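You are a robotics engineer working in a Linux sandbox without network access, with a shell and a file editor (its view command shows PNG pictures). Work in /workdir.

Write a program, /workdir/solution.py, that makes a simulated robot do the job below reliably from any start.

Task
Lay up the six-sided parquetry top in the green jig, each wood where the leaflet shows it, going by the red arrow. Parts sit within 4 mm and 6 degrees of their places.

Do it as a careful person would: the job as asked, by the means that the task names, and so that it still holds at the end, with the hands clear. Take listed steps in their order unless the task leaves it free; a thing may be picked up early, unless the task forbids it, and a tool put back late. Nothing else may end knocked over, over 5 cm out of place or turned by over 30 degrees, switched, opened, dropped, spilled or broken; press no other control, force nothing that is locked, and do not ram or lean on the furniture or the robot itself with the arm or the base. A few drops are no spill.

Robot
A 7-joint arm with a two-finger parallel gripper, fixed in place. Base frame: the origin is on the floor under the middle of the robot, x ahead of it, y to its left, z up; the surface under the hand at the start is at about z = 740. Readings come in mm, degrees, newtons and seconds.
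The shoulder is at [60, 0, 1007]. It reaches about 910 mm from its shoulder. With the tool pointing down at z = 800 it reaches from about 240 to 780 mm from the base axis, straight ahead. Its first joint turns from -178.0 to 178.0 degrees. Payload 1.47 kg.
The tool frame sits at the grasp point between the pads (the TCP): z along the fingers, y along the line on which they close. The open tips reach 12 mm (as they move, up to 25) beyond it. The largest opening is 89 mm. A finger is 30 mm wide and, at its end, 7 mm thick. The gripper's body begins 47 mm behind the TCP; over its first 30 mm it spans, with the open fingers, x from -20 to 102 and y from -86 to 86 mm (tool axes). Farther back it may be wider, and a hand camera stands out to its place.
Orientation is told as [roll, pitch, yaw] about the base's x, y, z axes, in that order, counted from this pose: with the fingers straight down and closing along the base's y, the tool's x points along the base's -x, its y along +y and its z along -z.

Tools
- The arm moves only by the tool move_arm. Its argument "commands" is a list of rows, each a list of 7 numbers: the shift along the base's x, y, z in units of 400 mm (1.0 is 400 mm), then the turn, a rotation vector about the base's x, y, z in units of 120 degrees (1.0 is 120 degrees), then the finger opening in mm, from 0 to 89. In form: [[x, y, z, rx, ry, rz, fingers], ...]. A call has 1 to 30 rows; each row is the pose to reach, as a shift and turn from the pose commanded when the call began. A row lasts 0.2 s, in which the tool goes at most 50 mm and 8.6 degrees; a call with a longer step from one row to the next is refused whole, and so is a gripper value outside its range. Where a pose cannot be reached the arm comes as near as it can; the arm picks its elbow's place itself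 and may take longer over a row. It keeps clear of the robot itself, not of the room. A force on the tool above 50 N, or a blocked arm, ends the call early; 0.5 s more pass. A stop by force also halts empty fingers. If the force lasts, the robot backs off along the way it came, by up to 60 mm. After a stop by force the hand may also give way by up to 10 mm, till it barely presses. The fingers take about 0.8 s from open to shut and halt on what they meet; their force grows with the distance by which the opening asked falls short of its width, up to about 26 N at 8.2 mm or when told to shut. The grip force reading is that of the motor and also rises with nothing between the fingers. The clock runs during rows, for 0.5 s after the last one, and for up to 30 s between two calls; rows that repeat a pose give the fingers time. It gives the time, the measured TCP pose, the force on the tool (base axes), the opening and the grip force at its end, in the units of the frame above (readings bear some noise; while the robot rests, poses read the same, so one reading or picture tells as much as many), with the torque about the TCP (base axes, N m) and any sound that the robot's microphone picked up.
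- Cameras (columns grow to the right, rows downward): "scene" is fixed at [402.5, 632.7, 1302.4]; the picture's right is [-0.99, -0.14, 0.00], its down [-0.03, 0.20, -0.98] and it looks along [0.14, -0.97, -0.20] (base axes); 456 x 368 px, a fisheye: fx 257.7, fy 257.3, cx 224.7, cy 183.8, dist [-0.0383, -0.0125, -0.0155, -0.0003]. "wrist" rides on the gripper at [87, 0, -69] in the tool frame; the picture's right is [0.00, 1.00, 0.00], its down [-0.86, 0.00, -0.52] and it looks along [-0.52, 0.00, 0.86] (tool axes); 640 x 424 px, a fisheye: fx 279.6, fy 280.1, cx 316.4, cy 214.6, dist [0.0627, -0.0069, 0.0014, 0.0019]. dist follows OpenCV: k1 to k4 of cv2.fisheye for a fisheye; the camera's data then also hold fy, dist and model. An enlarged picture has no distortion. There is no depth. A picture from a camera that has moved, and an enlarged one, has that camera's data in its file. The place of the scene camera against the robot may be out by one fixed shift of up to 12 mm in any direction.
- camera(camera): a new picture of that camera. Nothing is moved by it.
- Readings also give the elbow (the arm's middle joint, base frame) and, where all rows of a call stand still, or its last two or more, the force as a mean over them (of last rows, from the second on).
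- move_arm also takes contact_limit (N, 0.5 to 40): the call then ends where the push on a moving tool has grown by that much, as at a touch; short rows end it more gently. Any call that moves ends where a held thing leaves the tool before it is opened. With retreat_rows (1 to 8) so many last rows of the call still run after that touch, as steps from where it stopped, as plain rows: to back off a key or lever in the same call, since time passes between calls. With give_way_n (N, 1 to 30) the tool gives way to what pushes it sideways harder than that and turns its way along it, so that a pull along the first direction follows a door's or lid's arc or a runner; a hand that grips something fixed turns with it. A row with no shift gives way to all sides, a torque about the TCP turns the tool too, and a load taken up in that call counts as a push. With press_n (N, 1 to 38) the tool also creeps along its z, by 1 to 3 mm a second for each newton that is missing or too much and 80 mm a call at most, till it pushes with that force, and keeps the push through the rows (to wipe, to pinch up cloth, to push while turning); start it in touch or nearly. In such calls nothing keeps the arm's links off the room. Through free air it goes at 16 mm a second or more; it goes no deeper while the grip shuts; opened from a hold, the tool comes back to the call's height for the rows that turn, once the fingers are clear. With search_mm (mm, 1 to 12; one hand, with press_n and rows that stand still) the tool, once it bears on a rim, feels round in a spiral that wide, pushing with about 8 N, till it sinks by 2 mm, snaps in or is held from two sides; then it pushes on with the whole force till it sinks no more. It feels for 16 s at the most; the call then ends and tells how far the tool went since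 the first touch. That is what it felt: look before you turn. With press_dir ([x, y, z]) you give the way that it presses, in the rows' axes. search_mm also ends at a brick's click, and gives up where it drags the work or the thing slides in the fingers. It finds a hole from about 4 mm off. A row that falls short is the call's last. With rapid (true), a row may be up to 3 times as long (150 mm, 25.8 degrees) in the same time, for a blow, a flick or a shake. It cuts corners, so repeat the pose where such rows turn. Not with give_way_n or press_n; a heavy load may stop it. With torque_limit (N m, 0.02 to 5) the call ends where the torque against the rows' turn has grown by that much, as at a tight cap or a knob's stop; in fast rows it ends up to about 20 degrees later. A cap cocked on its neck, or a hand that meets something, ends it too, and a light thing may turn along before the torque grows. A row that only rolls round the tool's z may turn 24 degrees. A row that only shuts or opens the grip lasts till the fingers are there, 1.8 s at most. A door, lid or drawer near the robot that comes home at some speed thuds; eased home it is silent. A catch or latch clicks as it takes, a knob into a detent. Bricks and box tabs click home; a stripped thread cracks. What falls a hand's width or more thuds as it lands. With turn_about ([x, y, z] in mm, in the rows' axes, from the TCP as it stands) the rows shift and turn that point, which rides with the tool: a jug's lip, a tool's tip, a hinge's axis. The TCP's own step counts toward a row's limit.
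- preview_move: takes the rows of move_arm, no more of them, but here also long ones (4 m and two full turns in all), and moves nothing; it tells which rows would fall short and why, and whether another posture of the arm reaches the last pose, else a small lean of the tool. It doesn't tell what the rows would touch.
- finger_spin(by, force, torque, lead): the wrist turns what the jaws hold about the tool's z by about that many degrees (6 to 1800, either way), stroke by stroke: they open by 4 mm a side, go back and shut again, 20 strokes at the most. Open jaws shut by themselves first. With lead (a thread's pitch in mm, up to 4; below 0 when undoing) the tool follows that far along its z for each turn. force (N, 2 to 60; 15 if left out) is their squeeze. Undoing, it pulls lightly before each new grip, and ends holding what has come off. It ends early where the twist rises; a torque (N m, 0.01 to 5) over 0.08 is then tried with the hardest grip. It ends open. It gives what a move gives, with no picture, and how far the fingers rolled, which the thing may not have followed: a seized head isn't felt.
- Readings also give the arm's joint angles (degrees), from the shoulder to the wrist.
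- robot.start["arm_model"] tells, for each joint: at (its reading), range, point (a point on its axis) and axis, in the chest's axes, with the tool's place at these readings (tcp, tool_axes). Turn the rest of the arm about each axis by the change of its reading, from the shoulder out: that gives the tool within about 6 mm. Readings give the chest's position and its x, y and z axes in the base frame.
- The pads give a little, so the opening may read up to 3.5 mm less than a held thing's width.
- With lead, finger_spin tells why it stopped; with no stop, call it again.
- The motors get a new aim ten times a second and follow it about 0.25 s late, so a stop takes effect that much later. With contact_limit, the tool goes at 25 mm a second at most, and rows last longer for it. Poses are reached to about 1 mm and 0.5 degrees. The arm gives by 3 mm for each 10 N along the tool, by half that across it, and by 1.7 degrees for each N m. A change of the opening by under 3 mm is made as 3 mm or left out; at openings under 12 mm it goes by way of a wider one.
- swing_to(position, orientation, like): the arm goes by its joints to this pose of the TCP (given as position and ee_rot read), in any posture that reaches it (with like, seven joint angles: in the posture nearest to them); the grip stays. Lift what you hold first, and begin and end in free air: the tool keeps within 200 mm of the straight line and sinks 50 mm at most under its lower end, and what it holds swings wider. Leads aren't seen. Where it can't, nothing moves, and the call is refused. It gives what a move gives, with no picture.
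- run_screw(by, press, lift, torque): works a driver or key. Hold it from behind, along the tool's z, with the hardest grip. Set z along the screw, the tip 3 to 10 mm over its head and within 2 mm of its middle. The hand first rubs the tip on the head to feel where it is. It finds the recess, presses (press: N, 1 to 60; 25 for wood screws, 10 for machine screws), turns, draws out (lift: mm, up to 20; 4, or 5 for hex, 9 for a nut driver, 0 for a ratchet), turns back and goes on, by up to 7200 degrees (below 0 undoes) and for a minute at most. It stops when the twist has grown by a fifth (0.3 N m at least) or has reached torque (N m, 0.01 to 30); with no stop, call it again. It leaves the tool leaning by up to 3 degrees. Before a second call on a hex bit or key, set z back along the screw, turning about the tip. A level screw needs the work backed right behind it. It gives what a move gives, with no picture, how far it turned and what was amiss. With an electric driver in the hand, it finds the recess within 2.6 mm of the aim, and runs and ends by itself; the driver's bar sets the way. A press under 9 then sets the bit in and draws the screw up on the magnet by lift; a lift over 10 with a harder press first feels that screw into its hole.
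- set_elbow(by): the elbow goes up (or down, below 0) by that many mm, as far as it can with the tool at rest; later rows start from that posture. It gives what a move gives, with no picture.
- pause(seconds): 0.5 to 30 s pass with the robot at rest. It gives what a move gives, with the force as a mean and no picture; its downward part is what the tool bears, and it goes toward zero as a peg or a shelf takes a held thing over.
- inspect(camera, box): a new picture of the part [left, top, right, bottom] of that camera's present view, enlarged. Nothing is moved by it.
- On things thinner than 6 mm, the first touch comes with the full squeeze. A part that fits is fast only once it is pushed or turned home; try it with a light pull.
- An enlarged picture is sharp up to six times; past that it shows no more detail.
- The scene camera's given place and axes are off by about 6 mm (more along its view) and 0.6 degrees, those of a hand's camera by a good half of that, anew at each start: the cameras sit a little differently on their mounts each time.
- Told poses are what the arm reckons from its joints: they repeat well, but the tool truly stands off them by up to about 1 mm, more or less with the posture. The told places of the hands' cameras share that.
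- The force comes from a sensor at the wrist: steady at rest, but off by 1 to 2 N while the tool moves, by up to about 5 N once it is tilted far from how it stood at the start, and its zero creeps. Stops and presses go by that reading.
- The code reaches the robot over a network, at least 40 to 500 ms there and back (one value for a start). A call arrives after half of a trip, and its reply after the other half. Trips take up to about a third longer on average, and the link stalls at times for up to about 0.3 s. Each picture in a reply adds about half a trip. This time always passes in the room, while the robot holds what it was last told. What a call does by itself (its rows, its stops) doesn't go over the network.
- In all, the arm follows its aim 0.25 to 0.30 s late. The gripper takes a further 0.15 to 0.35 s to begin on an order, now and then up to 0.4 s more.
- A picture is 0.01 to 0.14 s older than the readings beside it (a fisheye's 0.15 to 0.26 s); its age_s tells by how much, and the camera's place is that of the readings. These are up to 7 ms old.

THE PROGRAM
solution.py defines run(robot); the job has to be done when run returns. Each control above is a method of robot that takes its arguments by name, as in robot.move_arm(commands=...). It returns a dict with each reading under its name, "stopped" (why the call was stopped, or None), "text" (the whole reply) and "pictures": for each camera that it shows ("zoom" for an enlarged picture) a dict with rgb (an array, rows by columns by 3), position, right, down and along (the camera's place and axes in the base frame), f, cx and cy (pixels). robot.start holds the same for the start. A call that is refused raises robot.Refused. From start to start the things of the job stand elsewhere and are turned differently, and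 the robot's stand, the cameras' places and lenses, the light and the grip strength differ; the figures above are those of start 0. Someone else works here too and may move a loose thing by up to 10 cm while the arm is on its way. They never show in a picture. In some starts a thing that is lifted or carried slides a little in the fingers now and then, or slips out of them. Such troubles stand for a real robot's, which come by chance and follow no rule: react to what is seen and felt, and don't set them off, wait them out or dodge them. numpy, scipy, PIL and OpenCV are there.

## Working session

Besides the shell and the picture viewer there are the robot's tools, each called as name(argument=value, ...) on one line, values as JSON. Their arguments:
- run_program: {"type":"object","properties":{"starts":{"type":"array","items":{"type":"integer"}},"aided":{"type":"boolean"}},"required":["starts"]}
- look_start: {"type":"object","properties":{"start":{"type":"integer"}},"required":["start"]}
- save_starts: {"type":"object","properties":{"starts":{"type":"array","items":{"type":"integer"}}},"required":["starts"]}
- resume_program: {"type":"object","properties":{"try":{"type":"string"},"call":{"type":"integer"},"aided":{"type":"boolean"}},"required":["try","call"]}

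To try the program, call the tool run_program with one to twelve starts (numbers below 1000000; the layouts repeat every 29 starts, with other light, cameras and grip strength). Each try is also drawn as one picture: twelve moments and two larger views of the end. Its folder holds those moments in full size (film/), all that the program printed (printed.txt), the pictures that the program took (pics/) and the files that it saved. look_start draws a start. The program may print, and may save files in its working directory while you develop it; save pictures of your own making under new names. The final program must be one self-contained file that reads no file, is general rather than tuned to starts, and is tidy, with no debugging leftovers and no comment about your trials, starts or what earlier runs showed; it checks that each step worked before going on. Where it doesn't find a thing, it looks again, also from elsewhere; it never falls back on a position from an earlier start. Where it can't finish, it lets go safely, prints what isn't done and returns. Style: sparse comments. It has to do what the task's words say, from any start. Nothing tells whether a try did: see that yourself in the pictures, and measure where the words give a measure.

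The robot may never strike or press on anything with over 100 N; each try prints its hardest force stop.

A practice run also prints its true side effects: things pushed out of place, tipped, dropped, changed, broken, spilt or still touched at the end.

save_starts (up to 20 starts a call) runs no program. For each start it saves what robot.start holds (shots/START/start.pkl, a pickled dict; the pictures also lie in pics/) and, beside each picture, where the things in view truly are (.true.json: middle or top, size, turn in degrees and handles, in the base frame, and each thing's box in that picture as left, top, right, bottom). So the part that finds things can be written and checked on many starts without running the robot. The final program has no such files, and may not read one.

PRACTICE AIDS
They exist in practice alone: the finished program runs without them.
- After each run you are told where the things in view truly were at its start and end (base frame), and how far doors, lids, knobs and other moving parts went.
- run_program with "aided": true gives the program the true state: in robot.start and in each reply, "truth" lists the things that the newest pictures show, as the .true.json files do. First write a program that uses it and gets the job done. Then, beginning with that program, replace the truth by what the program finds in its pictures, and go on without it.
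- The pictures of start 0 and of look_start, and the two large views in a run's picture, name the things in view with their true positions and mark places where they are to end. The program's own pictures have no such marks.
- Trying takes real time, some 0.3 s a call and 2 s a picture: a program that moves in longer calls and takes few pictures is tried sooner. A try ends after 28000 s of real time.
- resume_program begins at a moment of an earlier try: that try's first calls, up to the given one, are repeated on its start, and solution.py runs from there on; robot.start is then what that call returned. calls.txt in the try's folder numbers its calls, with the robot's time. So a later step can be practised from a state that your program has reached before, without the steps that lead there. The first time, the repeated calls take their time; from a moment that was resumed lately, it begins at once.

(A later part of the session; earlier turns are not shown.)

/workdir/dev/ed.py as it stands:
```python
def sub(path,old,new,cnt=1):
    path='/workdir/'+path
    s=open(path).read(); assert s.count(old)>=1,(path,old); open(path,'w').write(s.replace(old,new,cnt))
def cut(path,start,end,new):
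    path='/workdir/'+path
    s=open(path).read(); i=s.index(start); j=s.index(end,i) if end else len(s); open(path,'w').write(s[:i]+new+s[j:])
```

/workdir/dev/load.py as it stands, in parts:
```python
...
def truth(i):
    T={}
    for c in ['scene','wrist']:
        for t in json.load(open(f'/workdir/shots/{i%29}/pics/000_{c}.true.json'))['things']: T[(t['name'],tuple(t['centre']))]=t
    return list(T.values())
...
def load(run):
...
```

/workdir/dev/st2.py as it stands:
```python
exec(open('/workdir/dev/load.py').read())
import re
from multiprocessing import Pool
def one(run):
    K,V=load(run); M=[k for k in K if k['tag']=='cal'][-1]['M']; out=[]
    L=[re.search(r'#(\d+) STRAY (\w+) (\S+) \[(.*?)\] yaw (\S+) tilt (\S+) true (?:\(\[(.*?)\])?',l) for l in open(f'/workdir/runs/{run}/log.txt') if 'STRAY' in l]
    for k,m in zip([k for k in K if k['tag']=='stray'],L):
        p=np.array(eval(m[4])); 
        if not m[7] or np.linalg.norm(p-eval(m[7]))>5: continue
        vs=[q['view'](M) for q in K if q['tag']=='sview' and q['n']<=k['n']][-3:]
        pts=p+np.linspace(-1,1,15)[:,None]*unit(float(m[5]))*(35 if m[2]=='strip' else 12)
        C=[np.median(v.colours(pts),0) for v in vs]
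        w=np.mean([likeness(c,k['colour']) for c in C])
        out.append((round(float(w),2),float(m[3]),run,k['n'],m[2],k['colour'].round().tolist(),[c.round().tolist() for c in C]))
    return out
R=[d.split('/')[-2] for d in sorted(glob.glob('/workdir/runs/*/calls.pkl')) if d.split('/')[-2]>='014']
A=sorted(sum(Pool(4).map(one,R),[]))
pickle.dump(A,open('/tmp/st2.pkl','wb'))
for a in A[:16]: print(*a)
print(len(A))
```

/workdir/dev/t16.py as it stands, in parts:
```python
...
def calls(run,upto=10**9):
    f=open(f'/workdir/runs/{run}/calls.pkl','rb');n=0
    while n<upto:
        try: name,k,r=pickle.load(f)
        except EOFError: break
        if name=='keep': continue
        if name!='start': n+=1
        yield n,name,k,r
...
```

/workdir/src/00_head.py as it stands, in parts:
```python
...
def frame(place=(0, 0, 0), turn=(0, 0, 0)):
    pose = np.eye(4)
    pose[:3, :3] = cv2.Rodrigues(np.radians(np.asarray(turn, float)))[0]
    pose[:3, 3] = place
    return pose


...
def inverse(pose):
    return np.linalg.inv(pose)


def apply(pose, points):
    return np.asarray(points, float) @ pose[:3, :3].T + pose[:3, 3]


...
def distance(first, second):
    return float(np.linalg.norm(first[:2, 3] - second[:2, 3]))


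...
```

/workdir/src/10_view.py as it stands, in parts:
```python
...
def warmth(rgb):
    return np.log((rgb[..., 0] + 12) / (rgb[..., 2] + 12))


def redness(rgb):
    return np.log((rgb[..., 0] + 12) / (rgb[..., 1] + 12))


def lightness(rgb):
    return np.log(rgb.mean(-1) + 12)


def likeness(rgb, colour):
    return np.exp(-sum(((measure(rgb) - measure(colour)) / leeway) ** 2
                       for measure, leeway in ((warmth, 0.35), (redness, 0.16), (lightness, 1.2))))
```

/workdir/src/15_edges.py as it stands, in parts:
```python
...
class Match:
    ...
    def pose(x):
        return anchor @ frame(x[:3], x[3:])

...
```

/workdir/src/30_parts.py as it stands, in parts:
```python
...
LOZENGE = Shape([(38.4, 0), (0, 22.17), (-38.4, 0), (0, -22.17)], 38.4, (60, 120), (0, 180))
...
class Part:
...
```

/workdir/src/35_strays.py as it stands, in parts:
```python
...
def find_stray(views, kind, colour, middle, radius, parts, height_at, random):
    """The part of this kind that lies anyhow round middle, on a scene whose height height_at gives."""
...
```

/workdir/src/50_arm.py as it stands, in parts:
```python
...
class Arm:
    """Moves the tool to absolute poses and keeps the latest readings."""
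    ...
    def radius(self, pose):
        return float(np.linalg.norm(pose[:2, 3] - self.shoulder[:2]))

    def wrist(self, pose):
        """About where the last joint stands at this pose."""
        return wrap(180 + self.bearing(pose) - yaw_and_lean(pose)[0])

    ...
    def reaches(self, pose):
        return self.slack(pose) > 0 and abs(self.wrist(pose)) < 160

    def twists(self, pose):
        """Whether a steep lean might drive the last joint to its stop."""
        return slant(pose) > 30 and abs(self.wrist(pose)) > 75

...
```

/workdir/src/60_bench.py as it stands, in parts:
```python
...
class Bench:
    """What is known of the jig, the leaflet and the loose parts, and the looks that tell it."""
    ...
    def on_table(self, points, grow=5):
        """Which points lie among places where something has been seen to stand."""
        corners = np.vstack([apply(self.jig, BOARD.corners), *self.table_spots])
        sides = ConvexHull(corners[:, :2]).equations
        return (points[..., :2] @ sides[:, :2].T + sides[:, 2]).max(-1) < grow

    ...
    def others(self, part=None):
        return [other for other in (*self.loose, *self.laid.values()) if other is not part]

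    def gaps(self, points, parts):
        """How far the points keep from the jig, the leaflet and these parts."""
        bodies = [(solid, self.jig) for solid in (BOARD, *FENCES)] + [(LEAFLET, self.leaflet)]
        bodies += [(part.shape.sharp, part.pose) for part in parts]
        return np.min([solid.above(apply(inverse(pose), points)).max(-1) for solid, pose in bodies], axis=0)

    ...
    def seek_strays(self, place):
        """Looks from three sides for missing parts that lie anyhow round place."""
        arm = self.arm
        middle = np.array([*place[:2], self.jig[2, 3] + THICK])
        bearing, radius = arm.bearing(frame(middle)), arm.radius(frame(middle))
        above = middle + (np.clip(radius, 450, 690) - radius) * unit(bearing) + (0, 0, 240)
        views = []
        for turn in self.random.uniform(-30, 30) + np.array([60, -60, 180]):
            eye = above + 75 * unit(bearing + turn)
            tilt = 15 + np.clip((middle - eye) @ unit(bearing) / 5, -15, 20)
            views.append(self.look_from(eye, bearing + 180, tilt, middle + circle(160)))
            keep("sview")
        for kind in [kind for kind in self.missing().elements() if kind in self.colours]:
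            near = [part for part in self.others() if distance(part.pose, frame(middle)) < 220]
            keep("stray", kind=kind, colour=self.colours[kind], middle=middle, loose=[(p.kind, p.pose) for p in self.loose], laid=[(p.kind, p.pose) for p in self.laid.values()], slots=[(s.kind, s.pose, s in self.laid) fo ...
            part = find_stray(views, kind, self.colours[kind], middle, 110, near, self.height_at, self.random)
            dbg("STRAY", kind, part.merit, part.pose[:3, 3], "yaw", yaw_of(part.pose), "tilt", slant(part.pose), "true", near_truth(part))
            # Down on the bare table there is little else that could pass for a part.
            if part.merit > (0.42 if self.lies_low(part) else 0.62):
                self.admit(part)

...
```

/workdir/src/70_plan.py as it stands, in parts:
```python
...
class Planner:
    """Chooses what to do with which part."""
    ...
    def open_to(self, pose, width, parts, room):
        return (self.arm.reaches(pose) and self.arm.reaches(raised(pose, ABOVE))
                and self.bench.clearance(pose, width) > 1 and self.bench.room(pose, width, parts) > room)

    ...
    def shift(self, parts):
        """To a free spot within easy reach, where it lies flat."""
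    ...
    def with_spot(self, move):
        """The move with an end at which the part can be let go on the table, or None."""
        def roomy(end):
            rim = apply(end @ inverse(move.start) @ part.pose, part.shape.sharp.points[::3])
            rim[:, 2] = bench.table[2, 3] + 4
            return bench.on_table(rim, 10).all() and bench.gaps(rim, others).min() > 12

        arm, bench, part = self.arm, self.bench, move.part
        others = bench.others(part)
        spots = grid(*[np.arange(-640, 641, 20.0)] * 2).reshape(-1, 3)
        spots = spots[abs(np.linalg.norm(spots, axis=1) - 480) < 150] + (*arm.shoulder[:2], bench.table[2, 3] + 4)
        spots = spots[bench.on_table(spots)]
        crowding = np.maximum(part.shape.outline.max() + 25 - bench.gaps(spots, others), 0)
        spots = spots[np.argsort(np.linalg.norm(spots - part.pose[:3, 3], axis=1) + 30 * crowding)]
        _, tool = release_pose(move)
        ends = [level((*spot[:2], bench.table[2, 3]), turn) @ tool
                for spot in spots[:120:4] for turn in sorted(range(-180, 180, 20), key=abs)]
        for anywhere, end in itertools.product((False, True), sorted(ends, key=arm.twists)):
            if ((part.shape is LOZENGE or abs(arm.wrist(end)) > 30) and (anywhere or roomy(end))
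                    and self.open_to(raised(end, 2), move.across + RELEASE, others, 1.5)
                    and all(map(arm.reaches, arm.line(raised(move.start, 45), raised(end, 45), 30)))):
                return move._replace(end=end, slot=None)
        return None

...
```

run_program(starts=[63,64,77,79,86,73], aided=true)

```text
start 63: the program ran to its end; ended at 385 s after 186 calls; force stops 0; side effects: none; picture: runs/021_start63/film.png
truly, at the start (base frame, mm): mitred border strip middle [344.0, 502.0, 750.0], turned 120.0 degrees; mitred border strip middle [471.0, 589.0, 750.0], turned 145.0 degrees; mitred border strip middle [222.0, 616.0, 750.0], turned 117.0 degrees; mitred border strip middle [732.0, 315.0, 750.0], turned 133.0 degrees; mitred border strip middle [647.0, 327.0, 750.0], turned -45.0 degrees; mitred border strip middle [737.0, 101.0, 750.0], turned 143.0 degrees; maple lozenge middle [153.0, 467.0, 750.0], turned 88.0 degrees; maple lozenge middle [388.0, 722.0, 750.0], turned -55.0 degrees; maple lozenge middle [555.0, -32.0, 750.0], turned -68.0 degrees; maple lozenge middle [99.0, 585.0, 750.0], turned 94.0 degrees; cherry lozenge middle [707.0, 27.0, 750.0], turned 123.0 degrees; cherry lozenge middle [524.0, 161.0, 750.0], turned -149.0 degrees; cherry lozenge middle [649.0, -90.0, 750.0], turned 156.0 degrees; cherry lozenge middle [301.0, 182.0, 750.0], turned 171.0 degrees; walnut lozenge middle [218.0, 371.0, 750.0], turned 139.0 degrees; walnut lozenge middle [609.0, 101.0, 750.0], turned 87.0 degrees
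truly, at the end (base frame, mm): mitred border strip middle [344.0, 502.0, 750.0], turned 120.0 degrees; mitred border strip middle [471.0, 589.0, 750.0], turned 145.0 degrees; mitred border strip middle [224.0, 593.0, 750.0], turned 26.0 degrees; mitred border strip middle [732.0, 315.0, 750.0], turned 133.0 degrees; mitred border strip middle [647.0, 327.0, 750.0], turned -45.0 degrees; mitred border strip middle [737.0, 101.0, 750.0], turned 143.0 degrees; maple lozenge middle [153.0, 467.0, 750.0], turned 88.0 degrees; maple lozenge middle [388.0, 722.0, 750.0], turned -55.0 degrees; maple lozenge middle [555.0, -32.0, 750.0], turned -68.0 degrees; maple lozenge middle [99.0, 585.0, 750.0], turned 94.0 degrees; cherry lozenge middle [707.0, 27.0, 750.0], turned 123.0 degrees; cherry lozenge middle [524.0, 161.0, 750.0], turned -149.0 degrees; cherry lozenge middle [649.0, -90.0, 750.0], turned 156.0 degrees; cherry lozenge middle [301.0, 182.0, 750.0], turned 171.0 degrees; walnut lozenge middle [218.0, 371.0, 750.0], turned 139.0 degrees; walnut lozenge middle [609.0, 101.0, 750.0], turned 87.0 degrees

start 64: the program ran to its end; ended at 351 s after 189 calls; force stops 0; side effects: none; picture: runs/021_start64/film.png
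truly, at the start (base frame, mm): mitred border strip middle [154.0, 698.0, 750.0], turned -74.0 degrees; mitred border strip middle [379.0, 499.0, 750.0], turned 7.0 degrees; mitred border strip middle [343.0, 628.0, 750.0], turned -61.0 degrees; mitred border strip middle [698.0, 195.0, 750.0], turned 153.0 degrees; mitred border strip middle [555.0, 465.0, 750.0], turned -59.0 degrees; mitred border strip middle [843.0, 211.0, 750.0], turned -124.0 degrees; maple lozenge middle [272.0, 426.0, 750.0], turned -98.0 degrees; maple lozenge middle [326.0, 175.0, 750.0], turned -19.0 degrees; maple lozenge middle [467.0, 32.0, 750.0], turned 156.0 degrees; maple lozenge middle [108.0, 427.0, 750.0], turned -37.0 degrees; cherry lozenge middle [723.0, 67.0, 750.0], turned -39.0 degrees; cherry lozenge middle [585.0, -53.0, 750.0], turned 179.0 degrees; cherry lozenge middle [699.0, 299.0, 750.0], turned -41.0 degrees; cherry lozenge middle [178.0, 526.0, 750.0], turned -48.0 degrees; walnut lozenge middle [207.0, 313.0, 750.0], turned -91.0 degrees; walnut lozenge middle [631.0, 156.0, 750.0], turned -52.0 degrees
truly, at the end (base frame, mm): mitred border strip middle [154.0, 698.0, 750.0], turned -74.0 degrees; mitred border strip middle [379.0, 499.0, 750.0], turned 7.0 degrees; mitred border strip middle [343.0, 628.0, 750.0], turned -61.0 degrees; mitred border strip middle [125.0, 490.0, 762.0], turned 33.0 degrees; mitred border strip middle [555.0, 465.0, 750.0], turned -59.0 degrees; mitred border strip middle [843.0, 211.0, 750.0], turned -124.0 degrees; maple lozenge middle [272.0, 426.0, 750.0], turned -98.0 degrees; maple lozenge middle [326.0, 175.0, 750.0], turned -19.0 degrees; maple lozenge middle [467.0, 32.0, 750.0], turned 156.0 degrees; maple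 lozenge middle [107.0, 427.0, 750.0], turned -38.0 degrees; cherry lozenge middle [723.0, 67.0, 750.0], turned -39.0 degrees; cherry lozenge middle [585.0, -53.0, 750.0], turned 179.0 degrees; cherry lozenge middle [699.0, 299.0, 750.0], turned -41.0 degrees; cherry lozenge middle [178.0, 526.0, 750.0], turned -48.0 degrees; walnut lozenge middle [205.0, 313.0, 750.0], turned -90.0 degrees; walnut lozenge middle [631.0, 156.0, 750.0], turned -52.0 degrees
Stopped because list index out of range. Not laid: 6 strip, 4 maple, 4 cherry, 4 walnut.

start 77: the program ran to its end; ended at 372 s after 163 calls; force stops 0; side effects: none; picture: runs/021_start77/film.png
truly, at the start (base frame, mm): mitred border strip middle [674.0, 303.0, 750.0], turned -93.0 degrees; mitred border strip middle [767.0, 348.0, 750.0], turned 63.0 degrees; mitred border strip middle [732.0, 525.0, 750.0], turned -29.0 degrees; mitred border strip middle [503.0, -130.0, 750.0], turned 101.0 degrees; mitred border strip middle [731.0, -158.0, 750.0], turned 158.0 degrees; mitred border strip middle [811.0, -285.0, 750.0], turned -65.0 degrees; maple lozenge middle [505.0, 446.0, 750.0], turned 34.0 degrees; maple lozenge middle [784.0, 91.0, 750.0], turned -63.0 degrees; maple lozenge middle [420.0, -164.0, 750.0], turned 74.0 degrees; maple lozenge middle [530.0, 307.0, 750.0], turned -43.0 degrees; cherry lozenge middle [602.0, -231.0, 750.0], turned -111.0 degrees; cherry lozenge middle [609.0, -70.0, 750.0], turned 112.0 degrees; cherry lozenge middle [413.0, -58.0, 750.0], turned 17.0 degrees; cherry lozenge middle [403.0, 319.0, 750.0], turned 72.0 degrees; walnut lozenge middle [619.0, 430.0, 750.0], turned -16.0 degrees; walnut lozenge middle [746.0, -14.0, 750.0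], turned 121.0 degrees
truly, at the end (base frame, mm): mitred border strip middle [479.0, 370.0, 750.0], turned -14.0 degrees; mitred border strip middle [767.0, 348.0, 750.0], turned 63.0 degrees; mitred border strip middle [732.0, 525.0, 750.0], turned -29.0 degrees; mitred border strip middle [503.0, -130.0, 750.0], turned 101.0 degrees; mitred border strip middle [731.0, -158.0, 750.0], turned 158.0 degrees; maple lozenge middle [505.0, 446.0, 750.0], turned 34.0 degrees; maple lozenge middle [784.0, 91.0, 750.0], turned -63.0 degrees; maple lozenge middle [420.0, -164.0, 750.0], turned 74.0 degrees; maple lozenge middle [530.0, 307.0, 750.0], turned -43.0 degrees; cherry lozenge middle [602.0, -231.0, 750.0], turned -111.0 degrees; cherry lozenge middle [609.0, -70.0, 750.0], turned 112.0 degrees; cherry lozenge middle [413.0, -58.0, 750.0], turned 17.0 degrees; cherry lozenge middle [403.0, 319.0, 750.0], turned 72.0 degrees; walnut lozenge middle [619.0, 430.0, 750.0], turned -16.0 degrees; walnut lozenge middle [746.0, -14.0, 750.0], turned 121.0 degrees; walnut lozenge middle [503.0, 560.0, 750.0], turned 59.0 degrees

start 79: the program ran to its end; ended at 273 s after 148 calls; force stops 0; side effects: none; picture: runs/021_start79/film.png
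truly, at the start (base frame, mm): mitred border strip middle [717.0, 168.0, 750.0], turned -67.0 degrees; mitred border strip middle [628.0, 63.0, 750.0], turned -180.0 degrees; mitred border strip middle [554.0, 266.0, 750.0], turned -5.0 degrees; mitred border strip middle [654.0, -141.0, 750.0], turned -63.0 degrees; mitred border strip middle [601.0, -401.0, 750.0], turned -87.0 degrees; mitred border strip middle [714.0, -535.0, 750.0], turned -143.0 degrees; maple lozenge middle [338.0, 78.0, 750.0], turned -128.0 degrees; maple lozenge middle [516.0, 30.0, 750.0], turned 5.0 degrees; maple lozenge middle [415.0, -516.0, 750.0], turned -5.0 degrees; maple lozenge middle [445.0, 174.0, 750.0], turned 79.0 degrees; cherry lozenge middle [545.0, -564.0, 750.0], turned -101.0 degrees; cherry lozenge middle [311.0, -402.0, 750.0], turned 130.0 degrees; cherry lozenge middle [457.0, -423.0, 750.0], turned 103.0 degrees; cherry lozenge middle [425.0, 46.0, 750.0], turned -77.0 degrees; walnut lozenge middle [293.0, -123.0, 750.0], turned -47.0 degrees; walnut lozenge middle [422.0, -323.0, 750.0], turned -87.0 degrees
truly, at the end (base frame, mm): mitred border strip middle [717.0, 168.0, 750.0], turned -67.0 degrees; mitred border strip middle [632.0, 154.0, 750.0], turned 177.0 degrees; mitred border strip middle [633.0, 85.0, 750.0], turned -124.0 degrees; mitred border strip middle [654.0, -141.0, 750.0], turned -63.0 degrees; mitred border strip middle [601.0, -401.0, 750.0], turned -87.0 degrees; maple lozenge middle [338.0, 78.0, 750.0], turned -128.0 degrees; maple lozenge middle [516.0, 30.0, 750.0], turned 5.0 degrees; maple lozenge middle [415.0, -516.0, 750.0], turned -5.0 degrees; maple lozenge middle [445.0, 174.0, 750.0], turned 79.0 degrees; cherry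 lozenge middle [545.0, -564.0, 750.0], turned -101.0 degrees; cherry lozenge middle [311.0, -402.0, 750.0], turned 130.0 degrees; cherry lozenge middle [457.0, -423.0, 750.0], turned 103.0 degrees; cherry lozenge middle [425.0, 46.0, 750.0], turned -77.0 degrees; walnut lozenge middle [293.0, -123.0, 750.0], turned -47.0 degrees; walnut lozenge middle [422.0, -323.0, 750.0], turned -87.0 degrees; walnut lozenge middle [338.0, 218.0, 750.0], turned 163.0 degrees

start 86: the program ran to its end; ended at 402 s after 187 calls; force stops 0; side effects: none; picture: runs/021_start86/film.png
truly, at the start (base frame, mm): mitred border strip middle [60.0, 737.0, 750.0], turned -72.0 degrees; mitred border strip middle [416.0, 596.0, 750.0], turned -47.0 degrees; mitred border strip middle [3.0, 569.0, 750.0], turned -103.0 degrees; mitred border strip middle [513.0, 496.0, 750.0], turned -44.0 degrees; mitred border strip middle [613.0, 352.0, 750.0], turned -58.0 degrees; mitred border strip middle [736.0, 270.0, 750.0], turned -66.0 degrees; maple lozenge middle [257.0, 689.0, 750.0], turned -132.0 degrees; maple lozenge middle [242.0, 554.0, 750.0], turned 137.0 degrees; maple lozenge middle [231.0, 230.0, 750.0], turned 141.0 degrees; maple lozenge middle [170.0, 623.0, 750.0], turned -180.0 degrees; cherry lozenge middle [664.0, 114.0, 750.0], turned -15.0 degrees; cherry lozenge middle [478.0, 45.0, 750.0], turned -115.0 degrees; cherry lozenge middle [447.0, 180.0, 750.0], turned -145.0 degrees; cherry lozenge middle [201.0, 447.0, 750.0], turned -139.0 degrees; walnut lozenge middle [116.0, 371.0, 750.0], turned 177.0 degrees; walnut lozenge middle [535.0, 278.0, 750.0], turned 109.0 degrees
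truly, at the end (base frame, mm): mitred border strip middle [60.0, 737.0, 750.0], turned -72.0 degrees; mitred border strip middle [416.0, 596.0, 750.0], turned -47.0 degrees; mitred border strip middle [3.0, 569.0, 750.0], turned -103.0 degrees; mitred border strip middle [513.0, 496.0, 750.0], turned -44.0 degrees; mitred border strip middle [636.0, 212.0, 750.0], turned 139.0 degrees; mitred border strip middle [736.0, 270.0, 750.0], turned -66.0 degrees; maple lozenge middle [257.0, 689.0, 750.0], turned -132.0 degrees; maple lozenge middle [242.0, 554.0, 750.0], turned 137.0 degrees; maple lozenge middle [231.0, 230.0, 750.0], turned 141.0 degrees; maple lozenge middle [170.0, 623.0, 750.0], turned -180.0 degrees; cherry lozenge middle [664.0, 114.0, 750.0], turned -15.0 degrees; cherry lozenge middle [478.0, 45.0, 750.0], turned -115.0 degrees; cherry lozenge middle [447.0, 180.0, 750.0], turned -145.0 degrees; cherry lozenge middle [201.0, 447.0, 750.0], turned -139.0 degrees; walnut lozenge middle [116.0, 371.0, 750.0], turned 177.0 degrees; walnut lozenge middle [535.0, 278.0, 750.0], turned 109.0 degrees

start 73: the program ran to its end; ended at 414 s after 223 calls; force stops 0; side effects: none; picture: runs/021_start73/film.png
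truly, at the start (base frame, mm): mitred border strip middle [750.0, 247.0, 750.0], turned 66.0 degrees; mitred border strip middle [453.0, 169.0, 750.0], turned 81.0 degrees; mitred border strip middle [674.0, 352.0, 750.0], turned 109.0 degrees; mitred border strip middle [592.0, -250.0, 750.0], turned -94.0 degrees; mitred border strip middle [684.0, -195.0, 750.0], turned -80.0 degrees; mitred border strip middle [494.0, -545.0, 750.0], turned -119.0 degrees; maple lozenge middle [631.0, 246.0, 750.0], turned 163.0 degrees; maple lozenge middle [368.0, 366.0, 750.0], turned -150.0 degrees; maple lozenge middle [322.0, -400.0, 750.0], turned 148.0 degrees; maple lozenge middle [542.0, 388.0, 750.0], turned 53.0 degrees; cherry lozenge middle [606.0, -437.0, 750.0], turned 163.0 degrees; cherry lozenge middle [318.0, -231.0, 750.0], turned -101.0 degrees; cherry lozenge middle [518.0, -242.0, 750.0], turned -43.0 degrees; cherry lozenge middle [643.0, -3.0, 750.0], turned 62.0 degrees; walnut lozenge middle [362.0, 133.0, 750.0], turned 68.0 degrees; walnut lozenge middle [413.0, -314.0, 750.0], turned -9.0 degrees
truly, at the end (base frame, mm): mitred border strip middle [750.0, 247.0, 750.0], turned 66.0 degrees; mitred border strip middle [453.0, 169.0, 750.0], turned 81.0 degrees; mitred border strip middle [674.0, 352.0, 750.0], turned 109.0 degrees; mitred border strip middle [419.0, -405.0, 750.0], turned 167.0 degrees; mitred border strip middle [684.0, -195.0, 750.0], turned -80.0 degrees; mitred border strip middle [494.0, -545.0, 750.0], turned -119.0 degrees; maple lozenge middle [631.0, 246.0, 750.0], turned 163.0 degrees; maple lozenge middle [368.0, 366.0, 750.0], turned -150.0 degrees; maple lozenge middle [322.0, -400.0, 750.0], turned 148.0 degrees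; maple lozenge middle [542.0, 388.0, 750.0], turned 53.0 degrees; cherry lozenge middle [606.0, -437.0, 750.0], turned 163.0 degrees; cherry lozenge middle [318.0, -231.0, 750.0], turned -101.0 degrees; cherry lozenge middle [518.0, -242.0, 750.0], turned -43.0 degrees; cherry lozenge middle [643.0, -3.0, 750.0], turned 62.0 degrees; walnut lozenge middle [362.0, 133.0, 750.0], turned 68.0 degrees; walnut lozenge middle [413.0, -314.0, 750.0], turned -9.0 degrees
```

```bash
cd /workdir; for d in runs/021_*; do echo $d; grep -E "RESULT|TROUBLE|REFUSED|END" $d/log.txt | cut -c1-150; cat $d/printed.txt | tail -3; done
```

```text
runs/021_start63
#72 RESULT want180 steps 2 [0, 0, 180, 0, 0, 0]
#96 TROUBLE x6 the grip missed
#121 RESULT want0 steps 3 [0, 0, 180, 0, 0, 0]
#154 RESULT want0 steps 1 [0, 0, 180, 0, 0, 0]
#186 RESULT want0 steps 1 [0, 0, 180, 0, 0, 0]
#186 END real 257.6 cpu 51.52
runs/021_start64
#81 RESULT want180 steps 3 [0, 0, 0, 180, 0, 0]
#103 TROUBLE x6 a part slipped out of the fingers
#188 RESULT want0 steps 5 [0, 0, 0, 90, 0, 0]
#189 END real 280.34 cpu 75.47
Stopped because list index out of range. Not laid: 6 strip, 4 maple, 4 cherry, 4 walnut.
runs/021_start73
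#71 RESULT want180 steps 2 [0, 0, 0, 180, 0, 0]
#103 RESULT want0 steps 2 [0, 0, 0, 0, 0, 0]
#175 RESULT want0 steps 1 [0, 0, 0, 0, 0, 0]
#199 TROUBLE x6 a part slipped out of the fingers
#223 RESULT want0 steps 2 [0, 0, 0, 0, 0, 0]
#223 END real 336.36 cpu 87.05
runs/021_start77
#83 RESULT want180 steps 2 [180, 0, 0, 0, 0, 0]
#86 TROUBLE x6 the fingers met something on the way down
#97 RESULT want0 steps 1 [180, 0, 0, 0, 0, 0]
#129 RESULT want0 steps 1 [180, 0, 0, 0, 0, 0]
#163 RESULT want0 steps 1 [180, 0, 0, 0, 0, 0]
#163 END real 285.55 cpu 60.79
runs/021_start79
#40 TROUBLE x6 the grip missed
#51 RESULT want180 steps 1 [0, 0, 0, 0, 0, 0]
#83 RESULT want0 steps 2 [0, 0, 180, 0, 0, 0]
#116 RESULT want0 steps 1 [0, 0, 180, 0, 0, 0]
#148 RESULT want0 steps 1 [0, 0, 180, 0, 0, 0]
#148 END real 207.09 cpu 45.38
runs/021_start86
#70 RESULT want180 steps 2 [0, 0, 0, 0, 180, 0]
#75 TROUBLE x6 a part slipped out of the fingers
#119 RESULT want0 steps 3 [0, 0, 0, 0, 0, 0]
#151 RESULT want0 steps 1 [0, 0, 0, 0, 0, 0]
#187 RESULT want0 steps 1 [0, 0, 0, 0, 0, 0]
#187 END real 285.17 cpu 54.22
```

```bash
cd /workdir && grep -E "^#" runs/021_start64/log.txt | grep -v "sight\|LAID" | cut -c1-170 | tail -22; echo; grep -E "^#" runs/021_start73/log.txt | grep -v "sight\|LAID" | cut -c1-170 | sed -n '12,22p'; echo; grep -E "^#" runs/021_start63/log.txt | grep -v "sight\|LAID" | cut -c1-170 | sed -n '8,16p'
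```

```text
#24 leaflet [241.22, 58.53, -9.0] 0.3 0.91 m3m3m3m3c1c1c1c1w5w5w5w5
#35 survey {'strip': 6, 'maple': 4, 'cherry': 4, 'walnut': 4} [767, 345, 503, 591]
#36 MOVE strip shift 74 [697.77, 194.83, 749.8, 175.18, -41.38, 0.0] r 667 lean 0.0 open 35.5
#49 MOVE strip shift 68 [185.68, 411.75, 749.8, 174.66, 43.54, 0.0] r 430 lean 0.0 open 35.5
#67 STRAY strip 0.76 [172.81, 398.48, 751.39] yaw -71.87 tilt 88.94 true ([173.0, 399.0, 751.0], -72.0, 90)
#69 MOVE strip shift 71 [172.81, 398.48, 750.55, 59.73, 82.42, 82.42] r 414 lean 0.0 open 34.0
#81 RESULT want180 steps 3 [0, 0, 0, 180, 0, 0]
#81 WOUND
#86 MOVE strip shift 68 [203.88, 426.88, 749.8, 49.41, 173.09, 0.0] r 450 lean 0.0 open 35.5
#99 MOVE strip shift 68 [189.58, 405.57, 749.8, 88.23, 156.9, 0.0] r 426 lean 0.0 open 35.5
#103 TROUBLE x6 a part slipped out of the fingers
#110 STRAY strip 0.83 [195.96, 409.42, 749.74] yaw -58.93 tilt 0.98 true ([196.0, 409.0, 750.0], 121.0, 180)
#114 WOUND
#118 MOVE strip shift 83 [195.75, 410.16, 749.8, 88.63, 156.67, 0.0] r 432 lean 0.0 open 35.5
#136 STRAY strip 0.83 [166.87, 441.24, 761.63] yaw -153.57 tilt 12.09 true ([168.0, 441.0, 761.0], 26.0, 168)
#137 MOVE strip shift 60 [166.87, 441.24, 761.63, -173.76, -40.24, 18.85] r 454 lean 3.34 open 35.5
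#150 MOVE strip shift 94 [233.98, 407.55, 749.8, -97.36, -151.4, -0.0] r 443 lean 0.0 open 26.5
#168 STRAY strip 0.71 [175.72, 393.67, 750.46] yaw -44.53 tilt 86.79 true ([176.0, 394.0, 751.0], 136.0, 90)
#169 MOVE strip shift 66 [175.72, 393.67, 750.55, 41.42, 101.14, 101.14] r 410 lean 0.0 open 34.0
#188 STRAY strip 0.77 [124.26, 489.85, 760.96] yaw -147.21 tilt 89.36 true ([125.0, 490.0, 762.0], 33.0, 90)
#188 RESULT want0 steps 5 [0, 0, 0, 90, 0, 0]
#189 END real 280.34 cpu 75.47

#103 RESULT want0 steps 2 [0, 0, 0, 0, 0, 0]
#104 MOVE strip shift 67 [391.81, 280.99, 750.2, 70.65, 67.11, 67.11] r 435 lean 0.0 open 34.0
#122 STRAY strip 0.38 [450.42, 176.16, 764.42] yaw 80.8 tilt 4.93 true ([453.0, 169.0, 750.0], 81.0, 0)
#132 survey {'strip': 5, 'maple': 4, 'cherry': 4, 'walnut': 4} [331, 516, 399, 473]
#138 STRAY strip 0.46 [386.5, -105.69, 764.22] yaw 119.69 tilt 19.4 true ([453.0, 169.0, 750.0], 81.0, 0)
#150 survey {'strip': 5, 'maple': 4, 'cherry': 4, 'walnut': 4} [472, 399, 331, 515]
#156 STRAY strip 0.36 [446.63, 180.44, 767.04] yaw 78.91 tilt 3.17 true ([453.0, 169.0, 750.0], 81.0, 0)
#162 STRAY strip 0.5 [371.66, 279.51, 750.24] yaw -92.65 tilt 89.66 true ([372.0, 280.0, 751.0], 88.0, 90)
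#163 MOVE strip shift 66 [371.66, 279.51, 750.95, -70.51, -67.33, 67.33] r 419 lean 0.0 open 34.0
#175 RESULT want0 steps 1 [0, 0, 0, 0, 0, 0]
#176 MOVE strip shift 67 [424.36, 280.5, 750.2, -60.14, -81.91, 81.91] r 460 lean 0.0 open 34.0

#72 RESULT want180 steps 2 [0, 0, 180, 0, 0, 0]
#73 MOVE strip shift 72 [221.08, 591.91, 750.1, 178.03, 26.53, 0.0] r 614 lean 0.0 open 35.5
#91 STRAY strip 0.71 [278.32, 448.66, 751.74] yaw -163.49 tilt 83.03 true ([279.0, 447.0, 751.0], 16.0, 90)
#92 MOVE strip shift 68 [278.32, 448.66, 750.85, 89.32, 12.94, 12.94] r 499 lean 0.0 open 34.0
#96 TROUBLE x6 the grip missed
#103 STRAY strip 0.73 [245.31, 494.48, 751.11] yaw -154.77 tilt 89.04 true ([246.0, 494.0, 751.0], 25.0, 90)
#108 MOVE strip shift 69 [245.31, 494.48, 750.85, 25.36, -113.31, -113.31] r 528 lean 0.0 open 34.0
#121 RESULT want0 steps 3 [0, 0, 180, 0, 0, 0]
#122 MOVE strip shift 70 [223.2, 552.81, 750.1, 25.92, -112.93, -112.93] r 576 lean 0.0 open 34.0
```

```bash
cd /workdir && python3 - <<'EOF'
exec(open('/workdir/dev/ed.py').read())
cut('src/10_view.py','def likeness(rgb, colour):',None,'''def likeness(rgb, colour):
    """From 0 to 1: how alike the colours are, given that glare washes a hue out."""
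    def traits(shade):
        hue_left = np.interp(shade.mean(-1), [130, 200, 240], [1, 0.72, 0.4])
        return warmth(shade) / hue_left / 0.35, redness(shade) / hue_left / 0.16, lightness(shade) / 1.2

    return np.exp(-sum((first - second) ** 2 for first, second in zip(traits(rgb), traits(colour))))


''')
EOF
python3 dev/st2.py | sed 's/\.0//g' | head -8; cat > dev/st3.py <<'EOF'
import os; os.environ['OMP_NUM_THREADS']=os.environ['OPENBLAS_NUM_THREADS']='1'
exec(open('/workdir/dev/load.py').read())
import re
from multiprocessing import Pool
cv2.setNumThreads(1)
def one(run):
    K,V=load(run); cal=[k for k in K if k['tag']=='cal'][-1]; M=cal['M']; out=[]
    L=[re.search(r'#(\d+) STRAY (\w+) (\S+) \[(.*?)\] yaw (\S+) tilt (\S+) true (?:\(\[(.*?)\])?',l) for l in open(f'/workdir/runs/{run}/log.txt') if 'STRAY' in l]
    for k,m in zip([k for k in K if k['tag']=='stray'],L):
        S=[q['view'] for q in K if q['tag']=='sview' and q['n']<=k['n']][-3:]
        b=Bench(None); b.jig=cal['J']; b.loose=[Part(*p) for p in k['loose']+k['laid']]
        near=[p for p in b.loose if distance(p.pose,frame(k['middle']))<220]
        part=find_stray([s(M) for s in S],k['kind'],k['colour'],k['middle'],110,near,b.height_at,np.random.default_rng(1))
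        T=[t for s in S if s.truth for t in (s.truth['things'] if isinstance(s.truth,dict) else s.truth) if k['kind'] in t['name']]
        err=lambda p:round(min([np.linalg.norm(p-t['centre']) for t in T]+[999]))
        out.append((run,k['n'],m[2],float(m[3]),err(np.array(eval(m[4]))),round(float(part.merit),2),err(part.pose[:3,3]),round(part.pose[2,3])))
    return out
R=[d.split('/')[-2] for d in sorted(glob.glob('/workdir/runs/*/calls.pkl')) if d.split('/')[-2]>='014']
A=sum(Pool(2).map(one,R,1),[])
pickle.dump(A,open('/tmp/st3.pkl','wb'))
print(len(A))
print('true, lowest',*sorted([a for a in A if a[6]<5],key=lambda a:a[5])[:10],sep='\n')
print('false, highest',*sorted([a for a in A if a[6]>=5],key=lambda a:-a[5])[:14],sep='\n')
print('lost',*[a for a in A if a[4]<5<=a[6]],sep='\n')
print('won',*[a for a in A if a[6]<5<=a[4]],sep='\n')
EOF
time python3 dev/st3.py
```

```text
0.44 0.5 014_start79 58 strip [148, 133, 95] [[240, 239, 200], [248, 254, 225], [251, 252, 216]]
0.53 0.71 014_start79 92 strip [119, 113, 87] [[252, 252, 214], [245, 251, 220], [254, 255, 220]]
0.56 0.52 020_start63 210 strip [114, 94, 67] [[255, 236, 187], [254, 238, 201], [254, 227, 180]]
0.56 0.56 020_start63 216 strip [114, 94, 67] [[254, 236, 199], [254, 243, 202], [247, 227, 190]]
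0.64 0.5 021_start73 162 strip [165, 132, 90] [[244, 222, 181], [255, 247, 200], [241, 213, 171]]
0.66 0.64 021_start63 173 strip [133, 107, 74] [[254, 240, 192], [254, 226, 184], [243, 211, 164]]
0.66 0.84 016_start88 56 strip [254, 223, 168] [[226, 202, 156], [229, 205, 159], [210, 186, 142]]
0.71 0.75 020_start63 77 maple [189, 174, 149] [[255, 255, 252], [247, 236, 230], [248, 238, 231]]
162
true, lowest
('021_start73', 122, 'strip', 0.38, 16, 0.58, 1, 752)
('014_start79', 58, 'strip', 0.5, 1, 0.6, 2, 753)
('020_start63', 210, 'strip', 0.52, 1, 0.69, 1, 750)
('021_start73', 156, 'strip', 0.36, 21, 0.69, 1, 751)
('016_start104', 555, 'walnut', 0.73, 4, 0.7, 3, 762)
('020_start64', 86, 'strip', 0.69, 2, 0.7, 1, 750)
('021_start73', 194, 'strip', 0.46, 2, 0.7, 1, 751)
('016_start92', 67, 'strip', 0.72, 1, 0.71, 1, 751)
('014_start83', 53, 'strip', 0.71, 2, 0.72, 2, 749)
('016_start108', 449, 'cherry', 0.73, 2, 0.72, 2, 760)
false, highest
('014_start85', 389, 'walnut', 0.82, 105, 0.84, 105, 750)
('016_start104', 587, 'walnut', 0.81, 271, 0.81, 270, 751)
('016_start110', 493, 'walnut', 0.81, 136, 0.81, 136, 780)
('016_start97', 520, 'walnut', 0.77, 130, 0.77, 130, 749)
('016_start110', 607, 'walnut', 0.73, 77, 0.73, 79, 763)
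('014_start84', 89, 'maple', 0.54, 233, 0.53, 233, 777)
('014_start84', 401, 'maple', 0.47, 19, 0.49, 18, 777)
('014_start84', 73, 'strip', 0.48, 17, 0.48, 18, 766)
('014_start84', 393, 'maple', 0.44, 71, 0.47, 17, 776)
('014_start84', 89, 'strip', 0.37, 200, 0.39, 205, 766)
('021_start73', 138, 'strip', 0.46, 283, 0.38, 276, 767)
('014_start84', 107, 'maple', 0.35, 386, 0.36, 283, 763)
('014_start84', 113, 'maple', 0.37, 393, 0.35, 376, 763)
('014_start79', 74, 'strip', 0.41, 280, 0.32, 198, 768)
lost
won
('021_start73', 122, 'strip', 0.38, 16, 0.58, 1, 752)
('021_start73', 156, 'strip', 0.36, 21, 0.69, 1, 751)
real	6m40.942s
user	13m3.722s
sys	0m3.973s
```

```bash
cd /workdir && python3 - <<'EOF'
exec(open('/workdir/dev/ed.py').read())
sub('src/60_bench.py','(0.42 if self.lies_low','(0.45 if self.lies_low')
sub('src/70_plan.py','def roomy(end):','def space(end):')
sub('src/70_plan.py','''            return bench.on_table(rim, 10).all() and bench.gaps(rim, others).min() > 12
''','''            return min(bench.gaps(rim, others).min(), math.inf if bench.on_table(rim, 10).all() else 8)
''')
sub('src/70_plan.py','''        for anywhere, end in itertools.product((False, True), sorted(ends, key=arm.twists)):
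            if ((part.shape is LOZENGE or abs(arm.wrist(end)) > 30) and (anywhere or roomy(end))
''','''        ends = [end for end in ends if arm.reaches(end) and (part.shape is LOZENGE or abs(arm.wrist(end)) > 30)]
        for least, end in itertools.product((12, 4, -math.inf), sorted(ends, key=arm.twists)):
            if (space(end) > least
''')
sub('src/70_plan.py','''            if (space(end) > least
                    and self.open_to(''','''            if (space(end) > least and self.open_to(''')
sub('src/70_plan.py','spots[:120:4]','spots[:240:3]')
EOF
sed -n '/def with_spot/,/def rake(/p' src/70_plan.py; cat > dev/sp1.py <<'EOF'
exec(open('/workdir/dev/load.py').read())
class Rb: pass
for run in sys.argv[1:]:
    K,V=load(run); r=Rb(); r.start=pickle.load(open(f'/workdir/runs/{run}/calls.pkl','rb'))[2]
    arm=Arm(r); b=Bench(arm); b.jig=[k for k in K if k['tag']=='cal'][-1]['J']; b.leaflet=[k for k in K if k['tag']=='leaf'][-1]['L']
    k=[k for k in K if k['tag']=='stray'][0]; b.loose=[Part(*p) for p in k['loose']]; b.table_spots=[p.pose[:3,3] for p in b.loose]
    P=Planner(arm,b); out=[]
    for p in sorted([p for p in b.loose if p.kind=='strip'],key=lambda p:arm.radius(p.pose))[:2]:
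        o=p.pose
        for turn in ((0,0,0),(90,0,0),(0,180,0)):
            p.pose=o@frame(turn=turn); t=time.time(); m=P.shift([p]); t=time.time()-t
            if m:
                rim=apply(m.end@inverse(m.start)@p.pose,p.shape.sharp.points); rim[:,2]=744
                out.append('%.0f%s/%.1fs'%(b.gaps(rim,b.others(p)).min(),'T'*int(arm.twists(m.end)),t))
            else: out.append('None/%.1fs'%t)
        p.pose=o
    print(run,*out)
EOF
python3 dev/sp1.py 021_start64 021_start63 021_start77 021_start73 021_start86 021_start79 020_start58 020_start71 020_start89 016_start90 016_start92 016_start95 016_start97 016_start103 016_start104 016_start110 016_start114
```

```text
    def with_spot(self, move):
        """The move with an end at which the part can be let go on the table, or None."""
        def space(end):
            rim = apply(end @ inverse(move.start) @ part.pose, part.shape.sharp.points[::3])
            rim[:, 2] = bench.table[2, 3] + 4
            return min(bench.gaps(rim, others).min(), math.inf if bench.on_table(rim, 10).all() else 8)

        arm, bench, part = self.arm, self.bench, move.part
        others = bench.others(part)
        spots = grid(*[np.arange(-640, 641, 20.0)] * 2).reshape(-1, 3)
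        spots = spots[abs(np.linalg.norm(spots, axis=1) - 480) < 150] + (*arm.shoulder[:2], bench.table[2, 3] + 4)
        spots = spots[bench.on_table(spots)]
        crowding = np.maximum(part.shape.outline.max() + 25 - bench.gaps(spots, others), 0)
        spots = spots[np.argsort(np.linalg.norm(spots - part.pose[:3, 3], axis=1) + 30 * crowding)]
        _, tool = release_pose(move)
        ends = [level((*spot[:2], bench.table[2, 3]), turn) @ tool
                for spot in spots[:240:3] for turn in sorted(range(-180, 180, 20), key=abs)]
        ends = [end for end in ends if arm.reaches(end) and (part.shape is LOZENGE or abs(arm.wrist(end)) > 30)]
        for least, end in itertools.product((12, 4, -math.inf), sorted(ends, key=arm.twists)):
            if (space(end) > least and self.open_to(raised(end, 2), move.across + RELEASE, others, 1.5)
                    and all(map(arm.reaches, arm.line(raised(move.start, 45), raised(end, 45), 30)))):
                return move._replace(end=end, slot=None)
        return None

    def rake(self, parts):
021_start64 24/1.7s 17/2.0s 21/2.5s 36/1.7s 17/2.7s 19/2.7s
021_start63 31/1.7s 31/2.1s 64/2.4s 33/2.0s 16/2.3s 36/2.7s
021_start77 48/2.1s 35/3.4s 15/3.3s 20/2.2s 17/2.6s 22T/4.2s
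021_start73 38/2.1s 37/2.6s 37/3.0s 32/2.3s 41/2.6s 41/3.0s
021_start86 14/2.3s 21/2.7s 13/3.3s 39/2.2s 18/2.7s 20/2.8s
021_start79 36/2.1s 35/2.4s 37/3.0s 54/2.1s 34/2.4s 42/2.7s
020_start58 40/2.1s 38/3.0s 15/3.0s 25/2.4s 16/3.1s 19/3.3s
020_start71 38/2.4s 30/2.9s 13/3.1s 29/2.4s 28/2.9s 17/3.2s
020_start89 24/2.3s 24/2.7s 30/3.3s 23/2.3s 22/2.7s 26/3.1s
016_start90 60/2.0s 53/2.8s 58/3.1s 36/2.0s 42/2.6s 44/3.0s
016_start92 48/2.1s 72/2.6s 45/3.2s 32/2.2s 31/2.7s 33/3.5s
016_start95 45/2.3s 51/2.5s 44/3.0s 41/2.2s 52/2.8s 67/3.1s
016_start97 53/2.2s 41/2.8s 26/3.5s 24/2.3s 28/3.0s 27/3.5s
016_start103 40/2.1s 18/2.2s 34/2.5s 23/1.8s 22/2.6s 21/3.2s
016_start104 51/2.2s 14/2.9s 28/3.4s 25/2.4s 47/2.8s 23/3.3s
016_start110 63/2.4s 49/2.8s 63/3.7s 38/2.4s 21/3.6s 43/3.7s
016_start114 28/2.6s 14/3.1s 35/3.6s 29/2.4s 42/3.1s 39/3.4s
```

```bash
cd /workdir && ls && cat dev/mkfinal.py && cat build.sh && cat dev/chaos.py && wc -l src/*.py
```

```text
__pycache__
build.sh
dev
ev.sh
lg.sh
pics
runs
shots
solution.py
src
src_bak_final0
src_bak_final1
start0
import glob, re
text = "".join(open(p).read() for p in sorted(glob.glob("/workdir/src/*.py")))
lines = [l for l in text.split("\n") if not re.match(r"\s*(dbg|keep)\(", l)]
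text = "\n".join(l.rstrip() for l in lines).rstrip() + "\n"
text = text.replace("except self.setbacks as trouble:", "except self.setbacks:")
assert not re.search(r"\b(dbg|keep|six|near_truth|truth)\(", text)
open("/workdir/solution.py", "w").write(text)
compile(text, "solution.py", "exec")
for n, l in enumerate(text.split("\n"), 1):
    if len(l) > 120:
        print("LONG", n, len(l), l)
print(len(text.split("\n")), "lines")
#!/bin/sh
cd /workdir && cat src/*.py $@ dev/rec.py > solution.py && python3 -m py_compile solution.py
CHAOS=0.006
  125 src/00_head.py
   90 src/10_view.py
  105 src/15_edges.py
   80 src/20_jig.py
  253 src/30_parts.py
   94 src/35_strays.py
   72 src/40_leaflet.py
  167 src/50_arm.py
  331 src/60_bench.py
  229 src/70_plan.py
  287 src/80_job.py
 1833 total
```

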